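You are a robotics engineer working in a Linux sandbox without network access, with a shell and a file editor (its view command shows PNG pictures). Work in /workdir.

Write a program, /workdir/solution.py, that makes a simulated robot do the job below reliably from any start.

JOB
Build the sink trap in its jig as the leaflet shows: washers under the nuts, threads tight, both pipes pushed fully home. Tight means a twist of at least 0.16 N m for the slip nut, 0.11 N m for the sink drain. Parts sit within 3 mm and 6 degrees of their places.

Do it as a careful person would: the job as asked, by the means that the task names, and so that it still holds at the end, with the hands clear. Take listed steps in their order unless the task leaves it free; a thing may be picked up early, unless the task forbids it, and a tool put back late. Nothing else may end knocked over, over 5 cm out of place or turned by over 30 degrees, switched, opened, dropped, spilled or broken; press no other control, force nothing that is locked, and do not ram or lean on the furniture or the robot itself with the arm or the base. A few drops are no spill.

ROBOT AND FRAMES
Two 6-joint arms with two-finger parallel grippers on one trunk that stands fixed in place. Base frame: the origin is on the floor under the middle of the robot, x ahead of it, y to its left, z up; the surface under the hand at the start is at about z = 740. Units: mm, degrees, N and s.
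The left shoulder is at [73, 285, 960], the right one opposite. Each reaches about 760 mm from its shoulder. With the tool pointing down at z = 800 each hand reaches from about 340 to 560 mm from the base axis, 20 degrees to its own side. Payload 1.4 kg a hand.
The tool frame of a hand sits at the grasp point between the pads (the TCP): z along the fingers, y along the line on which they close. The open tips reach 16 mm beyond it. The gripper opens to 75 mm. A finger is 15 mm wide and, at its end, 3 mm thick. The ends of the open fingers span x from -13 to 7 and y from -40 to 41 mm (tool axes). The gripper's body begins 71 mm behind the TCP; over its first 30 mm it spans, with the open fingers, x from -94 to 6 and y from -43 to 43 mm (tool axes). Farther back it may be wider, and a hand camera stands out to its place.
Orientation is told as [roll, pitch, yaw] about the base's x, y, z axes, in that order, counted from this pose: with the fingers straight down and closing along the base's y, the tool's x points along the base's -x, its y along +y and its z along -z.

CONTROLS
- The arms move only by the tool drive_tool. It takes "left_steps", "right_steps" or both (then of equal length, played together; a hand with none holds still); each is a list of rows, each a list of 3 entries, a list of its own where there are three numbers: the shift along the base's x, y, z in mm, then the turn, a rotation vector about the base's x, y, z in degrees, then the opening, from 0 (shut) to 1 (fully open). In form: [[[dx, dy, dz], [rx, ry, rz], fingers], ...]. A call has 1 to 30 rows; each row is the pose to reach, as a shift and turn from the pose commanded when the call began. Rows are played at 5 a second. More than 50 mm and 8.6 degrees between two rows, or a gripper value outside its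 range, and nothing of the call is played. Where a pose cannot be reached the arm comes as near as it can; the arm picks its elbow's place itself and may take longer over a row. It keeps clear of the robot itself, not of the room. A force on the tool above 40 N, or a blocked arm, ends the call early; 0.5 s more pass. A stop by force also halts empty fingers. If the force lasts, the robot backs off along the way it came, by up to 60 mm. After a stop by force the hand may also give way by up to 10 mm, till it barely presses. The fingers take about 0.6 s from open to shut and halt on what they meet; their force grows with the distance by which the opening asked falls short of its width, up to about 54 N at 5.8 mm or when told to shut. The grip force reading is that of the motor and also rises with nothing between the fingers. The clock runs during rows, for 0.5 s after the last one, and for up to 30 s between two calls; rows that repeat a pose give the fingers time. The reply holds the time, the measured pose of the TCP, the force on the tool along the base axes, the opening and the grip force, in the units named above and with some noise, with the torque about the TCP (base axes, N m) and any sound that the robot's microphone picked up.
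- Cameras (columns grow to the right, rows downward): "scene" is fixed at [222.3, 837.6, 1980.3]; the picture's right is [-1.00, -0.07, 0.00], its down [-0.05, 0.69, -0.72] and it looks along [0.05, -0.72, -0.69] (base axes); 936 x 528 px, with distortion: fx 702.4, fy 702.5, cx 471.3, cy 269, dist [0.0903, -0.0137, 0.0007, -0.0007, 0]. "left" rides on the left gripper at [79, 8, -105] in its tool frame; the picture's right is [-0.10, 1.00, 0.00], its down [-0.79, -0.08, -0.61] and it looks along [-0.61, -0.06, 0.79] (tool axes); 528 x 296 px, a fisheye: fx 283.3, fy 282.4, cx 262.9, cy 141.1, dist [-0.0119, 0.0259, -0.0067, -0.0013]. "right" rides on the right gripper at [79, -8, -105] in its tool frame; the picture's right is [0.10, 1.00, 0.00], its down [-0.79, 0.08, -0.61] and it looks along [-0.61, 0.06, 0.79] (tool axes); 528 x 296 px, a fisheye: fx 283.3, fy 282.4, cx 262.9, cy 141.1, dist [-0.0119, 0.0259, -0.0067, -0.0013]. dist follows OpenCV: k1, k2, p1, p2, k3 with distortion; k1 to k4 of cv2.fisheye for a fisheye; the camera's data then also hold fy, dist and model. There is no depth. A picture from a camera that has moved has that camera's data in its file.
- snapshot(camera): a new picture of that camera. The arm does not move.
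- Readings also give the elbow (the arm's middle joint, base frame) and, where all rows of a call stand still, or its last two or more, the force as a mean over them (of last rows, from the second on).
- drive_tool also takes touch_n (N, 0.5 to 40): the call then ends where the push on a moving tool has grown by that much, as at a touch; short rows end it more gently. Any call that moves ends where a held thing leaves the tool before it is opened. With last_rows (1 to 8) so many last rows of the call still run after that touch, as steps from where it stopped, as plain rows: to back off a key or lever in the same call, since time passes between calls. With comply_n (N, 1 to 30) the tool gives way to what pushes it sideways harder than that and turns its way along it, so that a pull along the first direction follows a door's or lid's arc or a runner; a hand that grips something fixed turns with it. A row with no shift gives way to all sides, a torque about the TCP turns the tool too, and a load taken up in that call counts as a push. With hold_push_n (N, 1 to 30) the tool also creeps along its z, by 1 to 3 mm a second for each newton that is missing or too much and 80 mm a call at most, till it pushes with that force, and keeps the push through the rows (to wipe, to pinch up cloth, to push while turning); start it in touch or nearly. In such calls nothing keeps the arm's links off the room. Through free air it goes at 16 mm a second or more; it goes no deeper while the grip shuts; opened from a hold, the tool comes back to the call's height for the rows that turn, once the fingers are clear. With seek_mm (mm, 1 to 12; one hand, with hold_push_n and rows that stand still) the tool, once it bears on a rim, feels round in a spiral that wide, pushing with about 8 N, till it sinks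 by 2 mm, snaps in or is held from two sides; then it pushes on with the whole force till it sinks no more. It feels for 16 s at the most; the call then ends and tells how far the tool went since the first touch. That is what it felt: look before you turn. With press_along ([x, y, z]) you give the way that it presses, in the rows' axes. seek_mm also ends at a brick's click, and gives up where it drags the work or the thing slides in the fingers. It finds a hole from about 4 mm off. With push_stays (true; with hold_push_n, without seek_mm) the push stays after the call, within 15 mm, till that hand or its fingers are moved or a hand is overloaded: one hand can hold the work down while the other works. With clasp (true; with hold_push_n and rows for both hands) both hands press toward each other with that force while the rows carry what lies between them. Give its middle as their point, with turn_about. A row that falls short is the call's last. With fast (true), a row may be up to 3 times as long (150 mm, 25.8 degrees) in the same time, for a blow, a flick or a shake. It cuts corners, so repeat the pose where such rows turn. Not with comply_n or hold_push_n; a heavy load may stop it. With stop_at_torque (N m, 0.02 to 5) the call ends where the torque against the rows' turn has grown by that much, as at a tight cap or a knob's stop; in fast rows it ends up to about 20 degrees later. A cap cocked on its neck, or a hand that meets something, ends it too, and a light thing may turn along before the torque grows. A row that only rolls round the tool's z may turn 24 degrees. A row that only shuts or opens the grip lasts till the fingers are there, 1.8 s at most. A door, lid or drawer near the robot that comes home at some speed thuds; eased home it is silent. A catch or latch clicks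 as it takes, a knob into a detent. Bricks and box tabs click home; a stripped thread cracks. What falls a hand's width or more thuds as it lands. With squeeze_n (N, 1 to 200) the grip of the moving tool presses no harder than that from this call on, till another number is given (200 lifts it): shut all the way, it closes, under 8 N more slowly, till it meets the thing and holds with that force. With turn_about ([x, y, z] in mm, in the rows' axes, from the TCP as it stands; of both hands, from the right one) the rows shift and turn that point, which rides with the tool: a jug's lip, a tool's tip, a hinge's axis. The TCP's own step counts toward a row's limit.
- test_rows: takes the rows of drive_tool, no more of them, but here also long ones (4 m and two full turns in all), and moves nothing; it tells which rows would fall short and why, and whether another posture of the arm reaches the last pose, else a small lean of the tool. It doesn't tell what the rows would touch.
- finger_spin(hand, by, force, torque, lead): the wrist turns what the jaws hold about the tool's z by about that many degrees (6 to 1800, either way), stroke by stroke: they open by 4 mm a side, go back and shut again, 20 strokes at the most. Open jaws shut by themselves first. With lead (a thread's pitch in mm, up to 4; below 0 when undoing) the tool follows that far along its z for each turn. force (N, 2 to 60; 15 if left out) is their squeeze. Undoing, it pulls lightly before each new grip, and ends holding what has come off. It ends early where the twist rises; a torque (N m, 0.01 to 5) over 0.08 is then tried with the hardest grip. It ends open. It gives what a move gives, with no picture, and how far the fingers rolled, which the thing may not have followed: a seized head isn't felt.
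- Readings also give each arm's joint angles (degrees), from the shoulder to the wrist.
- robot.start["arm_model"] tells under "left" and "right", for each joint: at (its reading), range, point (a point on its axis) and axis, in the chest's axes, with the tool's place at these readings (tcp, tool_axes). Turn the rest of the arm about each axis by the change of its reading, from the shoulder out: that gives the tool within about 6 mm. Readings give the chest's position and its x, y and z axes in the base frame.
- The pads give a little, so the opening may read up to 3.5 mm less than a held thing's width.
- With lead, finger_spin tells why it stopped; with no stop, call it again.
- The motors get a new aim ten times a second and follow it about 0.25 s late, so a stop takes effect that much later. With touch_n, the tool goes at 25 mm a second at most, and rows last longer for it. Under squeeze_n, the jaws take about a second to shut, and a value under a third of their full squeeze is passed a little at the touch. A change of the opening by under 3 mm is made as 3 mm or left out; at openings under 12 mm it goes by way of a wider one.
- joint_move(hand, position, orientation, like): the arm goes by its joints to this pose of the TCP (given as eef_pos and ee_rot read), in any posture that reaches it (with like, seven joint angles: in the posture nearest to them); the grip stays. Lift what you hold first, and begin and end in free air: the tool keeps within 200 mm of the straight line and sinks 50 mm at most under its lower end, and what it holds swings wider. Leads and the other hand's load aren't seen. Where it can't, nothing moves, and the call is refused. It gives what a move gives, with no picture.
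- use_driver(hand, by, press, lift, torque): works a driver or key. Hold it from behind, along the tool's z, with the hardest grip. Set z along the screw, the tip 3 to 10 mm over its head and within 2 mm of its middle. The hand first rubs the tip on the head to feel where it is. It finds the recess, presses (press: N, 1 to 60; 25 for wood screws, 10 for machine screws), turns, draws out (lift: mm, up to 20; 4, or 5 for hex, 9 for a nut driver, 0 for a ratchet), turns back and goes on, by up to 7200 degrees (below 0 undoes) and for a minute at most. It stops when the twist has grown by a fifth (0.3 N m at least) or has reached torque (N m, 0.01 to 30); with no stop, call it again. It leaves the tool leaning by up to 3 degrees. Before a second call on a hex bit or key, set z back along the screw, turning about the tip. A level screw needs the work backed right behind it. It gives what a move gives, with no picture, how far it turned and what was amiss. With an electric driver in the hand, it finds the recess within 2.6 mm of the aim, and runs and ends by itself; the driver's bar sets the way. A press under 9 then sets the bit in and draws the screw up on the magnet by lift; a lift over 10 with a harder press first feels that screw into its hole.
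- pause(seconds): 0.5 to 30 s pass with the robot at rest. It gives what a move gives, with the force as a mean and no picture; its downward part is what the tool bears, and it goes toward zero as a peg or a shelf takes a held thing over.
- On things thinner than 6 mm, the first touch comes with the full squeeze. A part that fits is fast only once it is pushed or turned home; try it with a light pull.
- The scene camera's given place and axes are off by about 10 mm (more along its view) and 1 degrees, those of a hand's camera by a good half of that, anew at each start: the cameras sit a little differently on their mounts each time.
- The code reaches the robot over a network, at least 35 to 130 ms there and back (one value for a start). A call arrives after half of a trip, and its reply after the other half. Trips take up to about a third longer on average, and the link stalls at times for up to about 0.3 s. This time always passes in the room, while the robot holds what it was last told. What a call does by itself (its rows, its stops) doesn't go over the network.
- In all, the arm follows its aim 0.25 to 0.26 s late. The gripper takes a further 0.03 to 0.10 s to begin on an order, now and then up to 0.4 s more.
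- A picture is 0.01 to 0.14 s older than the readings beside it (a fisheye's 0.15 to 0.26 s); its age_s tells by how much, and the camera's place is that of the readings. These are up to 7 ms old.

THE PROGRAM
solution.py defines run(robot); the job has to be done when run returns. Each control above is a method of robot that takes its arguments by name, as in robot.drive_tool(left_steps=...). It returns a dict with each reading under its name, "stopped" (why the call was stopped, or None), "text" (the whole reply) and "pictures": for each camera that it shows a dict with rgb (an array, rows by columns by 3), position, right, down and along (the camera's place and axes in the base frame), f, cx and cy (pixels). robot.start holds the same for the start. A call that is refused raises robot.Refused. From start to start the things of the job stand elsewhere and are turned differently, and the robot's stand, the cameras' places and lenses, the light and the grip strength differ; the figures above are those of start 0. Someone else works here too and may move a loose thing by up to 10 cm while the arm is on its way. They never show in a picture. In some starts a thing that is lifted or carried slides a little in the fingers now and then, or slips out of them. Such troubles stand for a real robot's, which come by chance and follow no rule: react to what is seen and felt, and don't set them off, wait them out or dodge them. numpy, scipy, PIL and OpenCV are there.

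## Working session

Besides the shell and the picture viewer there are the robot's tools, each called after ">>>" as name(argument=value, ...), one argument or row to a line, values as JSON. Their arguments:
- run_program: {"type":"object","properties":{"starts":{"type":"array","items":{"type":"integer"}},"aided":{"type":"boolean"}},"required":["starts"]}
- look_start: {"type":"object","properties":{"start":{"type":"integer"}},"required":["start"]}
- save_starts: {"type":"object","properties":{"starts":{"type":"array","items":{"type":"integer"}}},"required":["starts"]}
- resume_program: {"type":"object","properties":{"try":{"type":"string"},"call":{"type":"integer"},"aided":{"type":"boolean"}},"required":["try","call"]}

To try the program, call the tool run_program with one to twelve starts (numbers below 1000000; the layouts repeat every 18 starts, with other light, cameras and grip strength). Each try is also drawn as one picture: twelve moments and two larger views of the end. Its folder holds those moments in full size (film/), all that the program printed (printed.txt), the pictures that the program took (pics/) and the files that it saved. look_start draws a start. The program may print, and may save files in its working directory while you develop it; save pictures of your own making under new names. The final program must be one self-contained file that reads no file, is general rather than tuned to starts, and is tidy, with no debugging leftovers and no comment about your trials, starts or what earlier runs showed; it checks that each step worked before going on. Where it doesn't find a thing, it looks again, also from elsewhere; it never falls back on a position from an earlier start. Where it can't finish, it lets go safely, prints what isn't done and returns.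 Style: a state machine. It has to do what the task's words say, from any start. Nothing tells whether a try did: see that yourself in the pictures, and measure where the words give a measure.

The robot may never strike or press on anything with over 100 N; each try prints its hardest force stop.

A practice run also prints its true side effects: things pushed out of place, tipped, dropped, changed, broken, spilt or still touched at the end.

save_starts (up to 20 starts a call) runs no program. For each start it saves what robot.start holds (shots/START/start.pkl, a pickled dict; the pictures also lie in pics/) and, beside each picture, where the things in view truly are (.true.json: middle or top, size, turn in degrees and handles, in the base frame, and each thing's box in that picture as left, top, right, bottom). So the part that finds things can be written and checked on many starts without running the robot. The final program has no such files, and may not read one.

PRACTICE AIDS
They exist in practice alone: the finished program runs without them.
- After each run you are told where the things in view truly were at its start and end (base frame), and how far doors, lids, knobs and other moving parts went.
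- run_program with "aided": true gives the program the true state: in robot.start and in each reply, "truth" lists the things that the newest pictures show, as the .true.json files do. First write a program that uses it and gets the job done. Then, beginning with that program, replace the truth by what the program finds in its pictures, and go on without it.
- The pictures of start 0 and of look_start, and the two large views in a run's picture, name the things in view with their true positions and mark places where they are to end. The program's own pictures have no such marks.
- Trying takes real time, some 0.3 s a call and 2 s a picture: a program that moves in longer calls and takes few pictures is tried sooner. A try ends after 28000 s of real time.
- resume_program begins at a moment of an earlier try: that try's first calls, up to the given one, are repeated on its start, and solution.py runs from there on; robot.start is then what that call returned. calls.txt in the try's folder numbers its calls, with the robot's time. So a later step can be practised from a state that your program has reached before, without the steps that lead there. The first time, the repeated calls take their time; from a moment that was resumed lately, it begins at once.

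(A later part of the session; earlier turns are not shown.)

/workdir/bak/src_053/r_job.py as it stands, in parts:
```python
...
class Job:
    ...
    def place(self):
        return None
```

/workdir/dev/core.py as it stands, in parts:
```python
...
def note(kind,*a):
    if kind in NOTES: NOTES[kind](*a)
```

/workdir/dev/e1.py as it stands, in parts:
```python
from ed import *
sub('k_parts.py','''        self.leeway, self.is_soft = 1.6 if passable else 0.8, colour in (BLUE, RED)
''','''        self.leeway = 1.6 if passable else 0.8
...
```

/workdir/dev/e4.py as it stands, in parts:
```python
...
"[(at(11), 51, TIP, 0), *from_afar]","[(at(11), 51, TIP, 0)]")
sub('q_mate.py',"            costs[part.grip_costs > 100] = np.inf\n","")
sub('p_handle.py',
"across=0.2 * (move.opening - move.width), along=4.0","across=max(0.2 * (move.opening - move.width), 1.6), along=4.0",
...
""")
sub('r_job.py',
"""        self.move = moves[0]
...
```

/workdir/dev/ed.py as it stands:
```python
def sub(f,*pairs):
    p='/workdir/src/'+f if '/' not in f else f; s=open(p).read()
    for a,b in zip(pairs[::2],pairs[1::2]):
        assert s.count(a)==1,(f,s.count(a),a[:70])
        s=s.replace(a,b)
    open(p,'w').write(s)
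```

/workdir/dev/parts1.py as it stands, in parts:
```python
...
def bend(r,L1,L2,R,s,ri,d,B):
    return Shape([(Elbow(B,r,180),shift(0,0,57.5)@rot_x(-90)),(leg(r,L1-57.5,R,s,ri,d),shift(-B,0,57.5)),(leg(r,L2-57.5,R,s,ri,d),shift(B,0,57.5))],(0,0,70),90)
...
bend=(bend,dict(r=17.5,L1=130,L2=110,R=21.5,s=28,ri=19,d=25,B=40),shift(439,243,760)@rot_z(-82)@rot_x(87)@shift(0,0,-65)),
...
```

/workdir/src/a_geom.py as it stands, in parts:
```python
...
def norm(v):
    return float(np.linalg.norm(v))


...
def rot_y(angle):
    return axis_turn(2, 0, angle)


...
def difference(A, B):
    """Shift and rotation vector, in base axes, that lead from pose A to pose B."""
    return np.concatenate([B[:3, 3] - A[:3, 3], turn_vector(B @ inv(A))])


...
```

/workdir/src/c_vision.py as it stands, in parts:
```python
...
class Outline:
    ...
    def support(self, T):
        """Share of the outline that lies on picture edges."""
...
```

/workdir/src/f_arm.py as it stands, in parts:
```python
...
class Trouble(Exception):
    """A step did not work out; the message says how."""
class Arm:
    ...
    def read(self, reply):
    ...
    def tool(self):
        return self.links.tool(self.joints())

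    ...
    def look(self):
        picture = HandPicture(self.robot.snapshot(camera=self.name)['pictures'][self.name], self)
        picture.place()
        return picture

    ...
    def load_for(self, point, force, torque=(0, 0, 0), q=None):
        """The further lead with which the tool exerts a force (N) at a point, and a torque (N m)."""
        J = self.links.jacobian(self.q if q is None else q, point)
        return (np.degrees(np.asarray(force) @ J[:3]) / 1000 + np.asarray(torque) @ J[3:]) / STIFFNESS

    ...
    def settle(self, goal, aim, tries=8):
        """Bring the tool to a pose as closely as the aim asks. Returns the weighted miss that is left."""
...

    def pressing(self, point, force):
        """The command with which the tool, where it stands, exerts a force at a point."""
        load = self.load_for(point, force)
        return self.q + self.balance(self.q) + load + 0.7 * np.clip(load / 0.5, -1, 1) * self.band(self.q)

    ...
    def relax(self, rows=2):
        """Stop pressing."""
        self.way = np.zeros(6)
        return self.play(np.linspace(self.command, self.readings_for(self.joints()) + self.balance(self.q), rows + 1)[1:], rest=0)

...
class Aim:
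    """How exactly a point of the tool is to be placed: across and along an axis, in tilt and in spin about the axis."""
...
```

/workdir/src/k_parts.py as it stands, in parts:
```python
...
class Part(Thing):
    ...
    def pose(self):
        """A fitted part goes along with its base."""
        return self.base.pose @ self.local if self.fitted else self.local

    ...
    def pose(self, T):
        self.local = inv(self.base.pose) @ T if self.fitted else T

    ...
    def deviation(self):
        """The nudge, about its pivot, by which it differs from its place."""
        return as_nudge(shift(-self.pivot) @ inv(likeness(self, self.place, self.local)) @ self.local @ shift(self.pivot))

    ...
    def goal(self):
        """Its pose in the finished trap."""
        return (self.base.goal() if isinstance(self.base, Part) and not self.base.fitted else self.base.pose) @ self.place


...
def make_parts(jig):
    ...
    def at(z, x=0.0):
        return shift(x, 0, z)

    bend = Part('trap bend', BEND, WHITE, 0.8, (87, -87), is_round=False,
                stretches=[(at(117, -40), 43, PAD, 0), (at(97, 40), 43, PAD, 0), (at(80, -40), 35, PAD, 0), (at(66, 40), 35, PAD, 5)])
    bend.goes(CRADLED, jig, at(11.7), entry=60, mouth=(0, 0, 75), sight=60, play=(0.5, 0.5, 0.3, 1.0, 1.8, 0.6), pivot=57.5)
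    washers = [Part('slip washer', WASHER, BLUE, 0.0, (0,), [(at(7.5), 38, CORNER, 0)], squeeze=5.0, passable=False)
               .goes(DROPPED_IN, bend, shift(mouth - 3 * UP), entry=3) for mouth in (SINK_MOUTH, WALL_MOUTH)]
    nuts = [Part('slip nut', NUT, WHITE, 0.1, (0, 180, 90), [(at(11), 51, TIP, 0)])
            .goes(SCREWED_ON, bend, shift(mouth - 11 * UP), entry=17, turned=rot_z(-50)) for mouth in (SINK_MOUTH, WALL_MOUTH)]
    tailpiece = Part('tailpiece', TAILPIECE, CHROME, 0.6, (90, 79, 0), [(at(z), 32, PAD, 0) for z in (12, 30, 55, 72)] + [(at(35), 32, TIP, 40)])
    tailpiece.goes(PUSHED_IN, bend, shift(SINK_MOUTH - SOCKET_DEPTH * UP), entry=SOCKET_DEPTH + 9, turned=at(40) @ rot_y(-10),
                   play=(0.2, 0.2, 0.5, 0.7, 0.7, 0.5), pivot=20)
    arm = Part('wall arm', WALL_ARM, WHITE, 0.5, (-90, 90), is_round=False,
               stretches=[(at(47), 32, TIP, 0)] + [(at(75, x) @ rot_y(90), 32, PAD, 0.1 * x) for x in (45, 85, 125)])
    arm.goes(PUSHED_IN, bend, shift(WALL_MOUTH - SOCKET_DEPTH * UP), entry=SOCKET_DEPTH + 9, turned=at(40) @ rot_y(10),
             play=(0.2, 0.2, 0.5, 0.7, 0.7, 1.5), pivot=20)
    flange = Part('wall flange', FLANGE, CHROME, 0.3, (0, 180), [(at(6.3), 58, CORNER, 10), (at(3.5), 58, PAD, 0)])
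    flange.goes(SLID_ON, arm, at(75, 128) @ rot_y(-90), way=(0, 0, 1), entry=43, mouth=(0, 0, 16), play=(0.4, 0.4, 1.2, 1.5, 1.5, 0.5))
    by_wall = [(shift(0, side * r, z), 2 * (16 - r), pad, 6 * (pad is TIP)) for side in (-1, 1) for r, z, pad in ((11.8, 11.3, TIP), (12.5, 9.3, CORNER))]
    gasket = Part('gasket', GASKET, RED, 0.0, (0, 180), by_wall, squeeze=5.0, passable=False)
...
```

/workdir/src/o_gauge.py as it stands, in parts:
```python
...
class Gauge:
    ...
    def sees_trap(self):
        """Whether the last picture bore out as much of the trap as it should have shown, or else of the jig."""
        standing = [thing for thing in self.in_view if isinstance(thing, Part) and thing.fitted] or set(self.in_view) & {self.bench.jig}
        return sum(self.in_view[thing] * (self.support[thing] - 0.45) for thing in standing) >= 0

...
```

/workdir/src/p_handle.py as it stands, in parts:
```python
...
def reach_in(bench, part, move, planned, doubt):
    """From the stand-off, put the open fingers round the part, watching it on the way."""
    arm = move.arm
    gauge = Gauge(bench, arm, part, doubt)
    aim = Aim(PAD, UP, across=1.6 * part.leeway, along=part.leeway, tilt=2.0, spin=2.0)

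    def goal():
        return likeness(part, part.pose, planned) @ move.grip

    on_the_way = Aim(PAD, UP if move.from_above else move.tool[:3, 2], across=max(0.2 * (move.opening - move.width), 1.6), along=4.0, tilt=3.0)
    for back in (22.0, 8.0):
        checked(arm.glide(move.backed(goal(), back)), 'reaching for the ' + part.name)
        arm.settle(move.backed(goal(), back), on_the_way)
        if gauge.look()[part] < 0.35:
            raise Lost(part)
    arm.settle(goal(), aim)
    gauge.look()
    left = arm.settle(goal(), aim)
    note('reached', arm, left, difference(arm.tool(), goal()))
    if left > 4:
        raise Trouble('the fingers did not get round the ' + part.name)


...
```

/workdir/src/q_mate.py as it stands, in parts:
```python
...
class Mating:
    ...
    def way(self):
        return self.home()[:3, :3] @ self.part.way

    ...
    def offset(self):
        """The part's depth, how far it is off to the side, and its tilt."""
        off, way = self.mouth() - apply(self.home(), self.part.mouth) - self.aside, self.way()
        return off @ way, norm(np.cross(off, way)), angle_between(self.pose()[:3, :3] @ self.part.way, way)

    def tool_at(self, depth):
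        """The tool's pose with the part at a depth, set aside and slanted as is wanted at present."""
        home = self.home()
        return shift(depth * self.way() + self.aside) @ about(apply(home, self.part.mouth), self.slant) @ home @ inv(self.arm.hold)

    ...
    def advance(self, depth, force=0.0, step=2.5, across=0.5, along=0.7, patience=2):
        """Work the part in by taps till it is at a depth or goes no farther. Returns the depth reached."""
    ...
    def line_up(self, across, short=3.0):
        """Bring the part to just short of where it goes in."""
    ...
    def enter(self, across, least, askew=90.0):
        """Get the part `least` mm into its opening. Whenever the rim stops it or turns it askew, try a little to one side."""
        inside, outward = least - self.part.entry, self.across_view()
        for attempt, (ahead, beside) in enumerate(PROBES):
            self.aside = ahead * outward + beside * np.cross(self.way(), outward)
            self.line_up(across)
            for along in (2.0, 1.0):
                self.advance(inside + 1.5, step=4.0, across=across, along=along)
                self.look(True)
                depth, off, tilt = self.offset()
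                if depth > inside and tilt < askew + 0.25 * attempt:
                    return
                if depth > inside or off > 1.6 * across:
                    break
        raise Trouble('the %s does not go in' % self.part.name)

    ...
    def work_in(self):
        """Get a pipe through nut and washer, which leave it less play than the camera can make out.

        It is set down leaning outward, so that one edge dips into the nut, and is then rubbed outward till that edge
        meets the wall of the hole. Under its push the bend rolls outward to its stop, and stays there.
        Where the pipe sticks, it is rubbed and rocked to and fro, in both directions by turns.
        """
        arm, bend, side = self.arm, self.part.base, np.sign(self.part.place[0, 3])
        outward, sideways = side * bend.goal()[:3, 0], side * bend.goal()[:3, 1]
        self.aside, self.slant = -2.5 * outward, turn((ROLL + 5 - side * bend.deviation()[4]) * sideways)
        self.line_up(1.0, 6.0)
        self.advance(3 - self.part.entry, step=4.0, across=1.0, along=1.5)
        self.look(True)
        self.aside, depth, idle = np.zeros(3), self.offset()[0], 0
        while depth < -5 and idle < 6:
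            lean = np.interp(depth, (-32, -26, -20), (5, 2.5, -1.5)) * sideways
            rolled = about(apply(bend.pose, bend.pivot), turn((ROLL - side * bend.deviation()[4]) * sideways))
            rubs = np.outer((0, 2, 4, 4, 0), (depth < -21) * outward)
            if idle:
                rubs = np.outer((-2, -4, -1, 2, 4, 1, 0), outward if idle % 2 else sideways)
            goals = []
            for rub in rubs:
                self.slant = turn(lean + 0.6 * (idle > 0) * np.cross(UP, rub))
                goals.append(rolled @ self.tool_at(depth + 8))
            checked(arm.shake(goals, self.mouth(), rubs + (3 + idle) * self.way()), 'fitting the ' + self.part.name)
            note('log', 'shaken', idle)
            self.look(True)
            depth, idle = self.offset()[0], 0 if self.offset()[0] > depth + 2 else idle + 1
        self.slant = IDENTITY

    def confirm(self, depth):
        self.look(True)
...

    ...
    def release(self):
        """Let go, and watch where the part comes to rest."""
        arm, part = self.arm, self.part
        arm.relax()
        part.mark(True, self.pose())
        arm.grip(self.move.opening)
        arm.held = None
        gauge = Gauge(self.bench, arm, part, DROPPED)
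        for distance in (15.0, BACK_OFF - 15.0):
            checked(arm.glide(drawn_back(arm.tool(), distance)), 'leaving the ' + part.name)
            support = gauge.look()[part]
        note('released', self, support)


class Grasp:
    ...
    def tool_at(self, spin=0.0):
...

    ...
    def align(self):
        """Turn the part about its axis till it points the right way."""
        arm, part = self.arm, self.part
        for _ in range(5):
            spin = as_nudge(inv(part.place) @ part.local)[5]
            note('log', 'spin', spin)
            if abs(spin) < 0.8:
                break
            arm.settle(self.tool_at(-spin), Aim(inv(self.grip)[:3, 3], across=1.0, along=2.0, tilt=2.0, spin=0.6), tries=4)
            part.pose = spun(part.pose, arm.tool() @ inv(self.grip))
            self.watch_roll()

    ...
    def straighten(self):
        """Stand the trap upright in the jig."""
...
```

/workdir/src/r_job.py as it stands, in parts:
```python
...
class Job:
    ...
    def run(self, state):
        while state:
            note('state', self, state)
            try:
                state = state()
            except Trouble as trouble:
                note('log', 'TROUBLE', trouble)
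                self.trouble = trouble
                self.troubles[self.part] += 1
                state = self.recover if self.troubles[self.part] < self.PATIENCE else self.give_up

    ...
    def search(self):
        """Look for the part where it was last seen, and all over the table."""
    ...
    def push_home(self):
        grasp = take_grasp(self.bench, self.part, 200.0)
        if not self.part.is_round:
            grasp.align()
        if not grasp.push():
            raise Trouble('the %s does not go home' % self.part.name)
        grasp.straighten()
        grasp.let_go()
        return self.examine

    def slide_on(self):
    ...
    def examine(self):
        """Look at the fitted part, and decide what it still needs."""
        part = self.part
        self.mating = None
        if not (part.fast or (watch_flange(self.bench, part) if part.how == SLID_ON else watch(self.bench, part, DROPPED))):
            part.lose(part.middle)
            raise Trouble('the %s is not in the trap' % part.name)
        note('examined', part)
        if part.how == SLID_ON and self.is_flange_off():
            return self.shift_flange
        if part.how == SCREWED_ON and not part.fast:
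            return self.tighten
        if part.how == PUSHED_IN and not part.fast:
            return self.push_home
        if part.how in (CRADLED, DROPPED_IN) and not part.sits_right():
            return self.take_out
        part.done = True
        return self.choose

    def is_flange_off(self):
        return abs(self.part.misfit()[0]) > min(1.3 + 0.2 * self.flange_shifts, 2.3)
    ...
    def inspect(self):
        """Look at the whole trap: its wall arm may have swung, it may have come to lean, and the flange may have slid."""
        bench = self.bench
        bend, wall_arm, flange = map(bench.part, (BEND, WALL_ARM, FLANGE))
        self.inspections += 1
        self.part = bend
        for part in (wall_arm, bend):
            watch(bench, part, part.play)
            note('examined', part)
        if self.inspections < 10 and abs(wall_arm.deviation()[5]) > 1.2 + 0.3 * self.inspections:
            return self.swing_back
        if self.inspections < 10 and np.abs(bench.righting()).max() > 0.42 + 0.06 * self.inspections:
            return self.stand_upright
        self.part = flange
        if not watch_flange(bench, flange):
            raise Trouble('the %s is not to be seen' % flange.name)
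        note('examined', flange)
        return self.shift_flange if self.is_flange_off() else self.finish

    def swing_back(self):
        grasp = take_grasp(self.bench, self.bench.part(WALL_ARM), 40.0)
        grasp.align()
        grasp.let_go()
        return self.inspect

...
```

```bash
cd /workdir/dev; python - <<'E'
from ed import sub
sub('q_mate.py',
"""        self.line_up(1.0, 6.0)
        self.advance(3 - self.part.entry, step=4.0, across=1.0, along=1.5)
        self.look(True)
        self.aside, depth, idle = np.zeros(3), self.offset()[0], 0
        while depth < -5 and idle < 6:
""",
"""        self.line_up(1.0, 6.0)
        if not self.gauge.sees_trap():
            raise Trouble('the %s is not to be seen' % bend.name)
        for force in (0.0, 1.0, 2.0):
            if self.advance(3 - self.part.entry, force, step=4.0, across=1.0, along=1.5) > 1 - self.part.entry:
                break
        self.confirm(-3 - self.part.entry)
        self.aside, depth, idle = np.zeros(3), self.offset()[0], 0
        while depth < -5 and idle < 6:
""",
"""            note('log', 'shaken', idle)
            self.look(True)
""",
"""            note('log', 'shaken', idle)
            self.confirm(-np.inf)
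""",
"""        self.look(True)
        if self.offset()[0] < depth:
            raise Trouble('the %s sticks on its way in' % self.part.name)
""",
"""        self.look(True)
        if self.offset()[1] > 9.5:
            raise Trouble('the %s has missed its place' % self.part.name)
        if self.offset()[0] < depth:
            raise Trouble('the %s sticks on its way in' % self.part.name)
""",
'''        """Turn the part about its axis till it points the right way."""
        arm, part = self.arm, self.part
        for _ in range(5):
''',
'''        """Turn the part about its axis till it points the right way, with more twist whenever it hardly follows."""
        arm, part, twist, before = self.arm, self.part, 0.0, np.inf
        for _ in range(8):
''',
"""            arm.settle(self.tool_at(-spin), Aim(inv(self.grip)[:3, 3], across=1.0, along=2.0, tilt=2.0, spin=0.6), tries=4)
""",
"""            twist, before = twist + 0.14 * (spin / before > 0.75), spin
            if twist and abs(spin) < 5:
                arm.play(np.linspace(arm.command, arm.pressing(part.pose[:3, 3], 0 * UP, -np.sign(spin) * twist * UP), 3)[1:])
                arm.relax()
            else:
                arm.settle(self.tool_at(-spin), Aim(inv(self.grip)[:3, 3], across=1.0, along=2.0, tilt=2.0, spin=0.6), tries=4)
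""")
sub('f_arm.py',
'''    def pressing(self, point, force):
        """The command with which the tool, where it stands, exerts a force at a point."""
        load = self.load_for(point, force)
''',
'''    def pressing(self, point, force, torque=(0, 0, 0)):
        """The command with which the tool, where it stands, exerts a force at a point, and a torque."""
        load = self.load_for(point, force, torque)
''')
sub('r_job.py',
"""            raise Trouble('the %s does not go home' % self.part.name)
        grasp.straighten()
""",
"""            raise Trouble('the %s does not go home' % self.part.name)
        if not self.part.is_round:
            grasp.align()
        grasp.straighten()
""",
"self.bench.part(WALL_ARM), 40.0)","self.bench.part(WALL_ARM), 200.0)",
"""        if self.inspections < 10 and abs(wall_arm.deviation()[5]) > 1.2 + 0.3 * self.inspections:
            return self.swing_back
        if self.inspections < 10 and np""",
"""        if self.inspections < 6 and abs(wall_arm.deviation()[5]) > 1.2 + 0.3 * self.inspections:
            return self.swing_back
        if self.inspections < 10 and np""")
sub('k_parts.py',"""turned=at(40) @ rot_y(-10),
                   play=(0.2, 0.2, 0.5, 0.7, 0.7, 0.5), pivot=20)""","""turned=at(40) @ rot_y(-10),
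                   sight=25, play=(0.2, 0.2, 0.5, 0.7, 0.7, 0.5), pivot=20)""")
sub('p_handle.py',"""    gauge.look()
    left = arm.settle(goal(), aim)
""","""    gauge.look()
    if norm(difference(arm.tool(), goal())[3:]) > 9:
        raise Trouble('the %s has moved' % part.name)
    left = arm.settle(goal(), aim)
""")
E
grep -n "confirm" ../src/*.py; python - <<'E'
import glob,re
# side offsets at confirm for each state: last look of the state
import collections
out=collections.defaultdict(list)
for d in sorted(glob.glob('/workdir/runs/070_start*')):
    L=open(d+'/log.txt').read().split('\n'); st=None; last=None
    for l in L:
        if 'STATE' in l:
            if st and last: out[st].append(last)
            st=' '.join(l.split()[2:4]); last=None
        m=re.search(r' look depth (\S+) side (\S+)',l)
        if m: last=float(m.group(2))
for k,v in out.items(): print(k,len(v),sorted(v)[-4:])
E
```

```text
../src/q_mate.py:181:        self.confirm(-3 - self.part.entry)
../src/q_mate.py:195:            self.confirm(-np.inf)
../src/q_mate.py:199:    def confirm(self, depth):
../src/r_job.py:144:        mating.confirm(-4)
../src/r_job.py:164:        mating.confirm(NEAR_THREAD)
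../src/r_job.py:184:        mating.confirm(-12)
../src/r_job.py:207:        mating.confirm(-18)
bring trap 12 [4.9, 5.0, 6.1, 6.3]
cradle trap 12 [0.6, 0.8, 0.8, 0.8]
bring slip 50 [4.1, 4.3, 4.4, 4.5]
drop_in slip 25 [1.5, 1.6, 3.1, 3.7]
set_on_thread slip 23 [1.5, 1.5, 2.0, 2.8]
bring tailpiece 13 [4.1, 5.1, 6.5, 7.1]
insert tailpiece 13 [2.5, 3.0, 12.8, 44.7]
bring wall 22 [6.5, 6.8, 7.8, 19.5]
insert wall 11 [1.8, 1.9, 2.1, 3.1]
slide_on wall 11 [0.7, 0.9, 1.0, 1.0]
bring gasket 11 [3.3, 3.5, 3.7, 3.9]
drop_in gasket 11 [1.4, 1.7, 2.1, 2.8]
bring sink 11 [4.9, 5.0, 5.1, 6.1]
set_on_thread sink 11 [2.0, 2.1, 2.2, 3.4]
bring strainer 11 [5.0, 5.3, 6.3, 6.5]
drop_in strainer 11 [2.7, 2.9, 2.9, 3.4]
```

```bash
cd /workdir/dev; python - <<'E'
from ed import sub
sub('q_mate.py',"self.confirm(-np.inf)","self.confirm()","def confirm(self, depth):","def confirm(self, depth=-np.inf):")
E
cat core.py | head -40; sed -n 1,30p ../src/a_geom.py; python -c "import pyflakes" ; python -c "import pycodestyle"; grep -c "note(" ../src/*.py
```

```text
import glob,os,pickle,json,time
for _f in sorted(glob.glob('/workdir/src/*.py')): exec(compile(open(_f).read(),_f,'exec'))
from lib import grid,show,zoom
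np.set_printoptions(precision=2,suppress=True,linewidth=200)
def draw(pic,items,k=2,gain=1.,box=None,flip=True):
    """items: (outline, T) or (uv array, colour)"""
    im=cv2.resize(pic.rgb,None,fx=k,fy=k,interpolation=cv2.INTER_CUBIC)
    im=(255*np.clip(im/255.*gain,0,1)**.75).astype(np.uint8)
    for it in items:
        if isinstance(it[0],Outline):
            o,T=it
            if o.count<8: continue
            o.seek(T,2); e,w=o.errors(T,1.5); pts=zip(o.uv,[(0,255,0) if g else (255,0,0) for g in (abs(e)<1.2)&(w>.1)])
        else: pts=[(u,it[1]) for u in it[0]]
        for u,c in pts: cv2.circle(im,tuple(int(round(((a+.5)*k-.5)*16)) for a in u),14 if k>2 else 10,c,-1,cv2.LINE_AA,4)
    if box is not None:
        (cx,cy),w,h=box; x0=int(np.clip(cx-w/2,0,pic.width-w)); y0=int(np.clip(cy-h/2,0,pic.height-h)); im=im[y0*k:(y0+h)*k,x0*k:(x0+w)*k]
    return np.ascontiguousarray(im[::-1,::-1]) if flip and pic.fisheye else im
from scipy.spatial import cKDTree
def refine_dims(make,D,views,free,its=4,prior=(20,20,20,5,5,5),reach=2.5,sd=2.,others=None,spacing=2.):
    """views: list of [pic,T]; T updated in place"""
    for it in range(its):
        sh=make(**D); sh2=[make(**{**D,k:D[k]+.1}) for k in free]
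        H=np.eye(len(free))/sd**2; g=np.zeros(len(free)); sup=[]; es=[]
        for v in views:
            p,U=v[:2]; ot=v[2] if len(v)>2 else ()
            o=Outline(p,sh,U,ot,spacing=spacing)
            if o.count<10: continue
            x,_=fit(lambda x:[U@nudge(x)],[o],prior,(reach,2)); U=v[1]=U@nudge(x)
            o=Outline(p,sh,U,ot,spacing=spacing); sup.append(o.support(U)); o.seek(U,reach); e,w=o.errors(U,reach*.4); es.append(e[w>.3])
            eye=inv(U)[:3,3]; uv=p.project(apply(U,o.points))
            dn=lambda Q:np.sum((p.project(apply(U,Q))-uv)*o.normal,1)
            Jp=np.stack([dn(apply(nudge(1e-3*a),o.points))*1e3 for a in np.eye(6)],1); Jd=[]
            for s2 in sh2:
                Q,A=s2.edges(eye,.25); d,i=cKDTree(np.hstack([Q,A*3])).query(np.hstack([o.points,o.along*3]))
                dd=Q[i]-o.points; dd-=o.along*np.sum(dd*o.along,1)[:,None]
                Jd.append(np.where(d<.6,dn(o.points+dd),0)/.1)
            Jd=np.stack(Jd,1); A=Jp.T@(Jp*w[:,None])+np.diag(1/np.square(prior)); B=Jp.T@(Jd*w[:,None]); K=np.linalg.solve(A,B)
            H+=Jd.T@(Jd*w[:,None])-B.T@K; g+=Jd.T@(e*w)-K.T@(Jp.T@(e*w))
        dx=-np.linalg.solve(H,g)
import collections
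import contextlib
import copy
import functools
import heapq
import itertools

import cv2
import numpy as np
from scipy.optimize import least_squares
from scipy.spatial import ConvexHull
from scipy.spatial.distance import cdist
from scipy.spatial.transform import Rotation

cv2.setNumThreads(1)

# ---------------------------------------------------------------- geometry
# Lengths are mm, angles degrees, poses 4 x 4 matrices (or stacks of them).

TABLE_Z = 740.0
UP = np.array([0.0, 0.0, 1.0])
IDENTITY = np.eye(4)


def unit(v):
    v = np.asarray(v, float)
    return v / (np.linalg.norm(v, axis=-1, keepdims=True) + 1e-12)


def norm(v):
../src/a_geom.py:0
../src/b_shapes.py:0
../src/c_vision.py:0
../src/d_hand.py:0
../src/e_kin.py:0
../src/f_arm.py:2
../src/g_models.py:0
../src/h_calibrate.py:0
../src/i_find.py:0
../src/j_space.py:0
../src/k_parts.py:0
../src/m_bench.py:2
../src/n_route.py:0
../src/o_gauge.py:1
../src/p_handle.py:5
../src/q_mate.py:16
../src/r_job.py:10Traceback (most recent call last):
  File "<string>", line 1, in <module>
    import pyflakes
ModuleNotFoundError: No module named 'pyflakes'
Traceback (most recent call last):
  File "<string>", line 1, in <module>
    import pycodestyle
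ModuleNotFoundError: No module named 'pycodestyle'
```

```bash
cd /workdir; cat src/m_bench.py
```

```text
# ---------------------------------------------------------------- the bench: what stands where, and getting about

BALL_POINTS = np.vstack([np.eye(3), -np.eye(3)])
PARKED = HOME + [-30.0, 0, 0, 0, 0, 0]
CLUTTER = Thing('whatever may lie on the table', Shape([Box((-2000, -2000, -700), (2000, 2000, 65))], (0, 0, 0), 3000), pose=shift(0, 0, TABLE_Z))


class Bench:
    def __init__(self, robot):
        self.arms = []
        self.arms += [Arm(robot, 'left', self.arms), Arm(robot, 'right', self.arms)]
        self.chance = np.random.default_rng(0)
        self.jig = Thing('jig', JIG, BROWN, is_round=False)
        self.leaflet = Thing('leaflet', LEAFLET)
        self.board = Thing('peg board', BOARD, WOOD, is_round=False)
        self.pegs = Thing('pegs', PEGS)
        self.parts = make_parts(self.jig)
        self.bare_spots = np.zeros((0, 3))
        self.sightings, self.pictures, self.shunned = [], [], []

    def things(self, *without):
        """All that stands on the table at a known place."""
        without += tuple(arm.held for arm in self.arms)
        return [thing for thing in [self.jig, self.leaflet, self.board, self.pegs] + self.parts
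                if thing.pose is not None and thing not in without]

    def part(self, shape):
        return next(part for part in self.parts if part.shape is shape)

    def holder(self, part):
        return next((arm for arm in self.arms if arm.held is part), None)

    def loose_parts(self):
        return [part for part in self.parts if part in self.things() and not part.fitted]

    def due(self):
        """The first part of the leaflet that is not done."""
        return next((part for part in self.parts if not part.done), None)

    def is_on_site(self, part):
        """Whether a loose part lies where the trap is to stand, or right beside that."""
        site = apply(self.jig.pose, plane_grid(np.arange(-78, 79, 6.0), np.arange(-32, 53, 6.0), 25).reshape(-1, 3))
        return part.distance(site).min() < 30

    def neighbours(self, part):
        """The other loose parts near a part or near the jig, the nearest first."""
        apart = {other: min(norm(other.middle - part.middle) - part.shape.radius, norm(other.middle - self.jig.middle) - 80)
                 for other in self.loose_parts() if other is not part}
        return sorted((other for other in apart if apart[other] < other.shape.radius + 70), key=apart.get)

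    def obstacles(self, arm, *without, as_parked=False):
        """What an arm has to keep clear of; as_parked takes the other arm to be out of the way if its hand is empty."""
        other = arm.other
        if as_parked and other.held is None:
            return self.things(*without) + [TRUNK] + self.parked_arm(other)
        return self.things(*without) + [TRUNK] + ball_things(arm_balls(other, other.joints(), tool_balls(other)))

    @functools.lru_cache(maxsize=None)
    def parked_arm(self, arm):
        return ball_things(arm_balls(arm, PARKED, hand_balls(arm.side, FULL_OPENING)))

    @functools.lru_cache(maxsize=None)
    def meeting_places(self, arm, count=30000):
        """Poses of the tool, between the two arms, in which it could hold out a part, with their costs."""
        tools = shift(self.chance.uniform([280, -200, 860], [540, 200, 1100], (count, 3)))
        tools[:, :3, :3] = Rotation.from_quat(self.chance.normal(size=(count, 4))).as_matrix()
        costs = posture_cost(arm.links.joints(tools), 10)
        usable = np.flatnonzero(costs < 28)[:2500]
        return tools[usable], costs[usable] + 10 * (self.peril(tools[usable, :3, 3]) - 1)

    def free_spots(self, part, aside, count=8):
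        """Places on the bare table, spread out and near the robot, where a part could be put down."""
        spots, others = self.bare_spots, self.things(part)
        room = np.min([other.distance(spots + 8 * UP) - (70 if other is self.jig else 35) for other in others + [TRUNK]], 0)
        ranges = np.array([np.linalg.norm((spots - arm.links.base)[:, :2], axis=1) for arm in self.arms])
        costs = np.where(room > part.shape.radius, np.abs(ranges - 420).min(0) + (0.2 if aside else 1) * ranges.max(0), np.inf)
        chosen = []
        while len(chosen) < count and np.isfinite(costs).any():
            chosen.append(spots[np.argmin(costs)])
            costs[np.linalg.norm(spots - chosen[-1], axis=1) < 75] = np.inf
        return chosen

    def peril(self, points):
        """How bad it would be to drop something at these points: the higher, and the nearer the table's edge, the worse."""
        x, y, height = np.moveaxis(apply(inv(self.jig.pose), points), -1, 0)
        return np.abs(height) / 150 * (1 + np.maximum(220 - np.minimum(TABLE_END - np.abs(x), TABLE_FRONT + y), 0) / 60)

    def righting(self):
        """By how many degrees the trap has to be tipped, along and across the jig, to stand upright.

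        The wall arm is then a trifle high, since the flange hangs low on it.
        """
        bend = self.parts[0]
        return np.degrees((bend.goal() @ rot_y(-0.25) - bend.pose)[:3, 2] @ self.jig.pose[:3, :2])

    def room(self, arm, q, as_parked=False):
        return gaps(arm_balls(arm, q, tool_balls(arm)), self.obstacles(arm, as_parked=as_parked) + [CLUTTER])

    def distaste(self, arm, Q):
        """A cost for postures like those in which this arm has just had trouble."""
        return sum(50 * np.exp(-np.linalg.norm(Q - q, axis=-1) / 20) for hand, q in self.shunned if hand is arm)

    # -- moving

    def go(self, arm, q):
        """Take an arm through free air to true joint angles."""
        def peril(Q):
            return self.peril(apply(arm.links.tool(Q) @ arm.hold, [arm.held.shape.middle])[..., 0, :])

        arm.drift = np.zeros(6)
        for clutter, room, slope in (([CLUTTER], 30, 0.2), ([CLUTTER], ROOMY, 0.12), ([], ROOMY, 0.1), ([], 18, 0.04), ([], 15, 0.0)):
            path = find_path(arm, arm.joints(), q, tool_balls(arm), self.obstacles(arm) + clutter, room, slope, self.chance,
                             arm.held and peril)
            if path is not None:
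                break
        else:
            raise Trouble('there is no free way for the %s arm' % arm.name)
        note('path', arm, path, room, slope)
        for via in path:
            self.get_in_step(arm)
            before = arm.q
            if arm.follow(arm.eased(arm.q, arm.readings_for(via)), rest=int(via is path[-1])):
                raise Trouble('the %s arm was stopped on its way' % arm.name)
        arm.learn_lag(np.abs(arm.q - before) > 3)
        self.get_in_step(arm)

    def get_in_step(self, arm):
        if not arm.in_step and gaps(arm_balls(arm, arm.joints(), tool_balls(arm)), self.obstacles(arm)) > 12:
            arm.jump(arm.q)

    def park(self, arm):
        if arm.held is None and travel(arm.joints(), PARKED) > 60:
            self.go(arm, PARKED)

    # -- looking

    def look(self, arm):
        picture = arm.look()
        self.label(picture)
        return picture

    def screens(self, arm, *without):
        """What may hide things from an arm's camera."""
        other, camera = arm.other, (arm.tool() @ arm.seat)[:3, 3]
        hand = moved_balls(other.tool(), hand_balls(other.side, other.opening)) + [0, 0, 0, 3.0]
        things = self.things(self.leaflet, self.pegs, *without) + [ball_thing(hand)]
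        return [thing for thing in things if norm(thing.middle - camera) < thing.shape.radius + 260]

    def label(self, picture):
        """Class a picture's pixels by colour, leaving out the white of the leaflet, the jig's labels and the robot."""
        picture.hues = colours(picture)
        picture.kind = picture.hues.copy()
        into, other = inv(picture.pose), picture.arm.other
        for thing, faces in ((self.jig, JIG_LABELS), (self.leaflet, [LEAFLET_FACE])):
            for face in faces if thing.pose is not None else ():
                picture.paint(picture.kind, apply(into @ thing.pose, face), UNKNOWN)
        balls = moved_balls(into, arm_balls(other, other.true_joints(picture.other_q), hand_balls(other.side, FULL_OPENING)))
        for ball in balls[balls[:, 2] > 2 * balls[:, 3]]:
            radius = 1.15 * picture.focal[0] * ball[3] / norm(ball[:3])
            cv2.circle(picture.kind, np.round(picture.project(ball[:3])).astype(int), int(radius) + 2, UNKNOWN, -1)

    def recalibrate(self):
        self.jig.pose = calibrate(self.arms, self.sightings, self.jig.pose)
        for picture in self.pictures:
            picture.place()

    def best_view(self, arm, Q, costs, target):
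        """The cheapest of the viewpoints that has room and a free line of sight, with its cost."""
        for batch in np.array_split(np.argsort(costs), len(costs) // 40 + 1):
            for i in batch[self.room(arm, Q[batch], True) > ROOMY + 8] if len(batch) else ():
                eye = (arm.links.tool(Q[i]) @ arm.seat)[:3, 3]
                sight = np.linspace(target + 35 * unit(eye - target), eye, 40)
                if all(thing.distance(sight).min() > 9 for thing in self.things() if norm(thing.middle - target) > 30):
                    return costs[i], arm, Q[i]
        return np.inf, arm, None

    def aim_at(self, target, seen=(), near=170.0, square_to=(0, 0, 0)):
        """Bring a camera close to a point, away from the camera places `seen`. Returns its arm, or None."""
        options = []
        for arm in self.arms:
            Q, ranges = viewpoints(arm, target, near, near + 280, 8, self.chance)
            sides = unit((arm.links.tool(Q) @ arm.seat)[:, :3, 3] - target)
            costs = ranges + 0.1 * travel(arm.q, Q) + 150 * np.maximum(0.6 - sides[:, 2], 0) + 300 * np.abs(sides @ square_to)
            for eye in seen:
                costs += 500 * np.maximum(0.55 - np.linalg.norm(sides - unit(eye - target), axis=1), 0)
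            options.append(self.best_view(arm, Q, costs, target) if arm.held is None else (np.inf, arm, None))
        _, arm, q = min(options, key=lambda option: option[0])
        if q is None:
            return None
        self.park(arm.other)
        self.go(arm, q)
        return arm

    def look_at(self, target, times, known=(), near=170.0):
        """Take close pictures of a point, from other sides than the known ones, till there are so many."""
        taken = []
        for _ in range(times - len(known)):
            arm = self.aim_at(target, [picture.pose[:3, 3] for picture in [*known, *taken]], near)
            if arm:
                taken.append(self.look(arm))
        return taken

    def sweep(self, look, offset=0.0):
        """Swing each arm over the table, high up. Returns the pictures taken on the way."""
        pictures = []
        for arm in self.arms:
            self.park(arm.other)
            for k, azimuth in enumerate(np.arange(-40 if arm.side < 0 else -100, 61, 20) + offset):
                q = np.array([azimuth, -16, 112, 62, 90, 0.0] if k % 2 else [azimuth, 0, 103, 84, 90, 0.0])
                if self.room(arm, q) > ROOMY + 5:
                    self.go(arm, q)
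                    pictures.append(look(arm))
        return pictures

    # -- the jig and the arms' calibration

    def find_jig(self):
        for arm in self.arms:
            if seat_camera(arm, [p for p in self.pictures if p.arm is arm]) < 0.7:
                raise Trouble('the %s camera does not show its own fingers' % arm.name)
        for picture in self.pictures:
            picture.place()
        found = [(*search_jig(picture), picture) for picture in self.pictures]
        support, sighting, picture = max(found, key=lambda one: one[0])
        if support < 0.62:
            raise Trouble('the jig was not found')
        self.jig.pose = picture.pose @ sighting.T
        self.sightings = [sighting for support, sighting, picture in found
                          if support > 0.62 and norm((picture.pose @ sighting.T - self.jig.pose)[:3, 3]) < 90]
        self.recalibrate()
        for picture in self.pictures:
            self.label(picture)
        self.leaflet.pose = find_leaflet(self.calibrated_pictures(), self.jig.pose)

    def calibrated_pictures(self):
        return [p for p in self.pictures if any(sighting.arm is p.arm for sighting in self.sightings)]

    def study_jig(self, arm, count=7):
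        """Look at the jig in postures that differ as much as they can, to learn how the arm stands."""
        self.park(arm.other)
        target = self.jig.middle
        Q, ranges = viewpoints(arm, target, 230, 640, 14, self.chance, 8000)
        for _ in range(count if len(Q) else 0):
            used = [sighting.q for sighting in self.sightings if sighting.arm is arm] + [arm.q]
            q = self.best_view(arm, Q, 0.25 * ranges - cdist(Q * [1.5, 1.5, 1.5, 1, 1, 1], np.multiply(used, [1.5, 1.5, 1.5, 1, 1, 1])).min(1), target)[2]
            if q is None:
                break
            self.go(arm, q)
            picture = self.look(arm)
            self.pictures.append(picture)
            T = inv(picture.pose) @ self.jig.pose
            outline = Outline(picture, JIG, T, spacing=5)
            guesses = [(U, ((8, 6, 4), (3, 2))) for U in slid(outline, T, 40 if len(used) < 4 else 15, 2)] if outline.count > 30 else []
            support, sighting = sight_jig(picture, guesses)
            if support < 0.62:
                support, sighting = search_jig(picture)
            if support > 0.62:
                self.sightings.append(sighting)
                self.jig.pose = calibrate(self.arms, self.sightings, self.jig.pose)

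    # -- the parts

    def find_board(self, pictures):
        """Find the peg board, whose pegs face the same way as the jig's labels."""
        self.identify([self.board], pictures)
        if self.board.pose is not None:
            self.pegs.pose = self.board.pose @ rot_z(0 if self.board.pose[:3, 0] @ self.jig.pose[:3, 0] > 0 else 180)

    def note_bare_table(self, pictures):
        view = TopView(pictures, TABLE, self.jig.pose, 0, 150)
        bare = cv2.erode((view.map > 0).astype(np.uint8), np.ones((31, 31), np.uint8), borderValue=0) > 0
        self.bare_spots = view.points[::7, ::7][bare[::7, ::7]]

    def level_for(self, thing, point):
        """The height over the table at which a thing would rest at this point: on a peg, the board or the jig's plate."""
        bases = [(self.pegs, 22.0)] * thing.is_soft + [(self.board, 14.0), (self.jig, 10.1)]
        for base, height in bases:
            if base in self.things(thing) and base.distance(np.array([[point[0], point[1], TABLE_Z + height - 3]]))[0] < 0:
                return height
        return 0.0

    def top_view(self, pictures, colour):
        view = TopView(pictures, colour, self.jig.pose, 20 if colour in (BLUE, RED) else 15, 330)
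        for thing in self.things(self.jig, self.board, self.pegs):
            view.erase(thing, 8)
        return view

    def judge(self, thing, guess, pictures, reach=20.0, least=0.25, thorough=True):
        """Fit a loose thing from a guess. Its score suffers if it would hover, or sink into something."""
        others = self.things(self.leaflet, thing)
        score, pose = locate(thing, guess, pictures, [other for other in others if other is not self.pegs], reach, least,
                             self.chance if thorough else None)
        skin = apply(pose, thing.shape.surface(3.0))
        gap = gaps(np.hstack([skin, 0 * skin[:, :1]]), others)
        return score - 0.015 * max(abs(gap) - 5, 0), pose

    def grounded(self, thing, pose):
        """A fitted pose set right in tilt and height, as far as the thing evidently lies flat on something."""
        middle, up = apply(pose, thing.shape.middle), pose[2, :3]
        for peg in apply(self.pegs.pose, PEG_TOPS) if thing.is_soft and self.pegs.pose is not None else ():
            if norm((peg - middle)[:2]) < 16:
                return shift(peg)
        for tilt in thing.tilts:
            normal = rot_x(tilt)[2, :3]
            if thing.is_round:
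                normal = apply(rot_z(heading(up) - heading(normal)), normal)
            if angle_between(up, normal) < 6:
                pose = about(middle, swing(pose[:3, :3] @ normal, UP)) @ pose
                break
        skin = apply(pose, thing.shape.surface(1.5))
        lowest = skin[skin[:, 2] < skin[:, 2].min() + 0.7].mean(0)
        drop = skin[:, 2].min() - TABLE_Z - self.level_for(thing, lowest)
        return shift(0, 0, -drop * (abs(drop) < 10)) @ pose

    def polish(self, thing, score, pose, pictures):
        """Try to better a weak fit by starting again from poses near it."""
        for k in range(30):
            if score > 0.75:
                break
            jolt = nudge(self.chance.normal(size=6) * [4, 4, 3, 12, 12, 15] * self.chance.uniform(0.3, 1.3) * (k > 0))
            guess = about(apply(pose, thing.shape.middle), jolt) @ pose
            score, pose = max((score, pose), self.judge(thing, guess, pictures, 12.0, thorough=k % 8 == 0), key=lambda fitted: fitted[0])
        return score, pose

    def identify(self, wanted, pictures, least=0.45):
        """Set the poses of those wanted things that the pictures show; large ones have to score `least`."""
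        views, found = {colour: self.top_view(pictures, colour) for colour in {thing.colour for thing in wanted}}, []
        for kind in {thing.shape: thing for thing in wanted}.values():
            for tilt in kind.tilts:
                for guess in views[kind.colour].places_for(kind, tilt, 2 if kind.shape.radius > 60 else 3 + len(wanted)):
                    guess = shift(0, 0, self.level_for(kind, apply(guess, kind.shape.middle))) @ guess
                    score, pose = self.judge(kind, guess, pictures, thorough=False)
                    found.append((score - 0.04 * (tilt != kind.tilts[0]), pose, kind.shape))

        def is_vacant(pose, shape):
            return all(np.mean(part.distance(apply(pose, shape.surface(8.0))) < 6) < 0.25 for part in self.parts if part in self.things())

        tried = []
        for score, pose, shape in sorted(found, key=lambda one: -one[0]):
            thing = next((thing for thing in wanted if thing.shape is shape and thing.pose is None), None)
            if thing and score > 0.25 and tried.count(shape) < 4 and is_vacant(pose, shape):
                tried.append(shape)
                if shape.radius < 60:
                    score, pose = self.polish(thing, score, pose, pictures)
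                if score > (0.52 if shape.radius < 60 else least):
                    thing.pose = self.grounded(thing, pose)

    def look_closer(self, pictures, times):
        """Take close pictures of whatever the pictures show that is not accounted for. Returns them."""
        view, taken = self.top_view(pictures, NEUTRAL), []
        disc = stencil(plane_grid(*[np.arange(-17, 18)] * 2, 0).reshape(-1, 3)[:, :2] * 0.9, view.CELL, 12)
        spots = [T[:3, 3] + 18 * UP for score, T in view.best_places(lambda yaw: disc, [0], 12, 42) if score > 0.22]
        for spot in sorted(spots, key=lambda spot: -spot[1]):
            near = [p for p in taken if norm(p.pose[:3, 3] - spot) < 260 and p.shows(p.pixels(spot + 25 * BALL_POINTS)).all()]
            taken += self.look_at(spot, times, near)
        return self.without_trap(taken)

    def without_trap(self, pictures):
        """Blank out the white and chrome of what has been built so far."""
        skins = [apply(part.pose, part.shape.surface(8.0)) for part in self.parts if part.fitted]
        for picture in pictures if skins else ():
            covered, points = np.zeros_like(picture.kind), apply(inv(picture.pose), np.vstack(skins))
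            for point in points[points[:, 2] > 30]:
                cv2.circle(covered, np.round(picture.project(point)).astype(int), int(9 * picture.focal[0] / norm(point)) + 2, 1, -1)
            picture.kind[(covered > 0) & (picture.kind == NEUTRAL)] = UNKNOWN
        return pictures

    def forget_moved(self, pictures):
        """Forget the places of loose things that the pictures show to have gone."""
        for thing in self.things(self.jig, self.leaflet, self.pegs, *[part for part in self.parts if part.fitted]):
            view = TopView(pictures, thing.colour, self.jig.pose, thing.middle[2] - TABLE_Z, 330)
            near = np.linalg.norm(view.points - thing.middle, axis=-1) < thing.shape.radius
            under = view.map[near][thing.distance(view.points[near]) < (0 if thing is self.board else 4)]
            note('log', 'still there', thing.name, np.mean(under > -0.3))
            if thing is self.board and np.mean(under > -0.3) < 0.7:
                self.board.pose = self.pegs.pose = None
            elif thing is not self.board and np.mean(under > -0.3) < 0.15:
                thing.lose(thing.middle)

    def take_stock(self, pictures):
        """Find all the things whose places are not known, beginning with these pictures."""
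        self.forget_moved(self.without_trap(pictures))
        if self.board.pose is None:
            self.find_board(pictures)
        self.identify([part for part in self.missing() if part.shape.radius > 60 or part.is_soft], pictures, 0.62)
        pictures = pictures + self.look_closer(pictures, 2)
        self.identify(self.missing(), pictures)
        self.note_bare_table(pictures)

    def missing(self):
        return [part for part in self.parts if part.pose is None]
```

```bash
cd /workdir/dev; python - <<'E'
from ed import sub
sub('r_job.py',"""                note('log', 'TROUBLE', trouble)
""","""                note('log', 'TROUBLE', trouble)
                print('Trouble: %s.' % trouble)
""","""        part.done = True
        return self.choose
""","""        part.done = True
        print('The %s is in place.' % part.name)
        return self.choose
""")
sub('q_mate.py',"""            support = gauge.look()[part]
        note('released', self, support)
""","""            gauge.look()
        note('released', self, gauge.support[part])
""")
E
cat > head.txt <<'E'
"""Builds a sink trap in its jig, in the leaflet's order, with two arms and their hand cameras.

Each thing has a solid model whose outline is fitted to the pictures. The jig, seen in many postures, calibrates the
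arms and their cameras; the parts are then found on the table. For each part a route of picks, hand-overs and rests
is planned that ends in a grip from which the camera sees the joint. The part is steered home by sight, then pushed
till it snaps or turned till it is tight, and looked at before the next one is begun.

The state machine is the class Job, at the end of this file.
"""
E
cat > build.py <<'E'
import glob,re,ast,sys,builtins,collections
text=open('/workdir/dev/head.txt').read()+''.join(open(f).read() for f in sorted(glob.glob('/workdir/src/*.py')))
lines=[l for l in text.split('\n') if not re.match(r'\s*note\(',l)]
text='\n'.join(lines)
assert 'note(' not in text
tree=ast.parse(text)
out=sys.argv[1] if len(sys.argv)>1 else '/workdir/dev/final.py'
open(out,'w').write(text)
loads=collections.Counter(n.id for n in ast.walk(tree) if isinstance(n,ast.Name) and isinstance(n.ctx,ast.Load))
attrs=collections.Counter(n.attr for n in ast.walk(tree) if isinstance(n,ast.Attribute) and isinstance(n.ctx,ast.Load))
for n in tree.body:
    names=[n.name] if isinstance(n,(ast.FunctionDef,ast.ClassDef)) else [a.asname or a.name for a in n.names] if isinstance(n,(ast.Import,ast.ImportFrom)) else [x.id for x in ast.walk(n) if isinstance(x,ast.Name) and isinstance(x.ctx,ast.Store)] if isinstance(n,ast.Assign) else []
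    for k in names:
        if not loads[k] and k!='run': print('unused global',k)
for c in ast.walk(tree):
    if isinstance(c,ast.ClassDef):
        for n in c.body:
            names=[n.name] if isinstance(n,ast.FunctionDef) else [x.id for x in ast.walk(n) if isinstance(x,ast.Name) and isinstance(x.ctx,ast.Store)] if isinstance(n,ast.Assign) else []
            for k in names:
                if not attrs[k] and not loads[k] and not k.startswith('__'): print('unused member',c.name,k)
    if isinstance(c,ast.FunctionDef):
        ld={x.id for x in ast.walk(c) if isinstance(x,ast.Name) and isinstance(x.ctx,ast.Load)}
        st={x.id for a in ast.walk(c) if isinstance(a,(ast.Assign,ast.For)) for x in ast.walk(a.targets[0] if isinstance(a,ast.Assign) else a.target) if isinstance(x,ast.Name) and isinstance(x.ctx,ast.Store)}
        for k in (st|{a.arg for a in c.args.args})-ld-{'_','self','cls'}: print('unused local',c.name,k)
for k in {n.attr for n in ast.walk(tree) if isinstance(n,ast.Attribute) and isinstance(n.ctx,ast.Store)}:
    if not attrs[k]: print('unread attribute',k)
print(len(lines),'lines; longest',max(map(len,lines)),'; over 140:',sum(len(l)>140 for l in lines))
E
python build.py; grep -n "open(\|pickle\|import os\|time\.\|truth" final.py | head; cat t_mock.py
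```

```text
unused global wrap
unused local search_jig count
unused local edges eye
unused local edges step
unused local distance P
unused local surface step
unused local edges eye
unused local merit x
unused local merit information
unread attribute force
3472 lines; longest 154 ; over 140: 9
"""dry run against an ideal robot without pictures, to catch slips of the pen"""
from plan0 import *
import inspect as ins, core
class Ideal:
    class Refused(Exception): pass
    def __init__(s):
        s.start=Mock.start; s.t=0; s.strokes=0
    def attach(s,job): s.job=job; s.q={a.name:a.q.copy() for a in job.bench.arms}; s.w={'left':75,'right':75}; s.k={a.name:a.links for a in job.bench.arms}; s.true={n:q.copy() for n,q in s.q.items()}
    def reply(s):
        r=dict(stopped=None,time=s.t); names=[f.function for f in ins.stack(0)]
        for n,q in s.true.items():
            T=s.k[n].tool(q); r[n+'_eef_pos']=T[:3,3]; r[n+'_ee_rot']=Rotation.from_matrix((T@TOOL_DOWN)[:3,:3]).as_euler('xyz',degrees=True)
            r[n+'_joint angles']=np.insert(q,2,0); r[n+'_gripper_width']=s.w[n]; r[n+'_contact_force']=[0,0,0]; r[n+'_grip_force']=0
            r[n+'_torque']=[0,0,.4*('turn' in names and s.strokes>2)]
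        if 'push' in names: r['heard']='snap'
        if 'turn' in names and 'grip' in names: s.strokes+=.5
        if 'let_go' in names: s.strokes=0
        return r
    def joint_move(s,hand,position,orientation,like): s.q[hand]=np.delete(like,2); s.true[hand]=s.q[hand].copy(); return s.reply()
    def drive_tool(s,squeeze_n=None,**k):
        (key,rows),=k.items(); n=key[:-6]; assert len(rows)<=30; T0=s.k[n].tool(s.q[n]); prev=np.zeros(6); arm=next(a for a in s.job.bench.arms if a.name==n)
        fr={f.function:f.frame for f in ins.stack(0)}
        for d,r,f in rows:
            x=np.array(d+r); assert norm(x[:3]-prev[:3])<50 and norm(difference(displaced(T0,prev),displaced(T0,x))[3:])<8.6; prev=x
            s.q[n]=s.k[n].joints(displaced(T0,x)); s.t+=.2; c=s.q[n]-arm.balance(s.q[n]); b=arm.band(c)
            if 'push' not in fr and 'shake' not in fr: s.true[n]=np.clip(s.true[n],c-b,c+b)
        if 'shake' in fr: s.true[n]=arm.readings_for(arm.links.joints(fr['shake'].f_locals['goals'][-1]))
        if f>0: s.w[n]=75*f
        elif 'close_on' in fr: s.w[n]=fr['close_on'].f_locals['move'].width-1
        elif 'take_hold' in fr: s.w[n]=fr['take_hold'].f_locals['self'].width-1
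        s.t+=.5
        return s.reply()
def look(g,touched=False):
    g.support={t:.9 for t in g.watched()}; g.in_view={t:100 for t in g.support}; p=g.target
    if isinstance(p,Part) and p.fitted and 'let_go' in [f.function for f in ins.stack(0)]+['let_go']*(p.how!=SCREWED_ON and p.how!=PUSHED_IN): p.local=likeness(p,p.place,p.local)
    return g.support
Gauge.look=look; Bench.look=lambda s,a:None; Bench.judge=lambda s,t,g,*a,**k:(.9,g); Job.look_for_thread=lambda s:(setattr(s,'thread_known',True),s.plan)[1]
core.watch_flange=lambda b,f:(setattr(f,"local",f.place),True)[1]
NOTES['spotted']=lambda *a:None; NOTES['state']=lambda j,s:log('STATE',s.__name__,j.part.name if j.part else '')
for s in sys.argv[1:]:
    job=load(s); robot=Ideal(); robot.attach(job); R[0]=Proxy(robot); open('log.txt','w')
    for a in job.bench.arms: a.robot=R[0]
    t=time.time(); job.run(job.foresee); print(s,'sim %.0f cpu %.0f'%(robot.t,time.time()-t),R[0].n); os.system('grep TROUBLE log.txt')
    bend=job.bench.parts[0]
    for lean in ((1.5,-3,0),(1.5,.2,0)):
        bend.local=bend.place@about(bend.pivot,turn(np.array(lean,float))); r=job.bench.righting(); job.stand_upright(); print(r,'->',job.bench.righting())
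    os.system('grep shove log.txt | tail -12')
```

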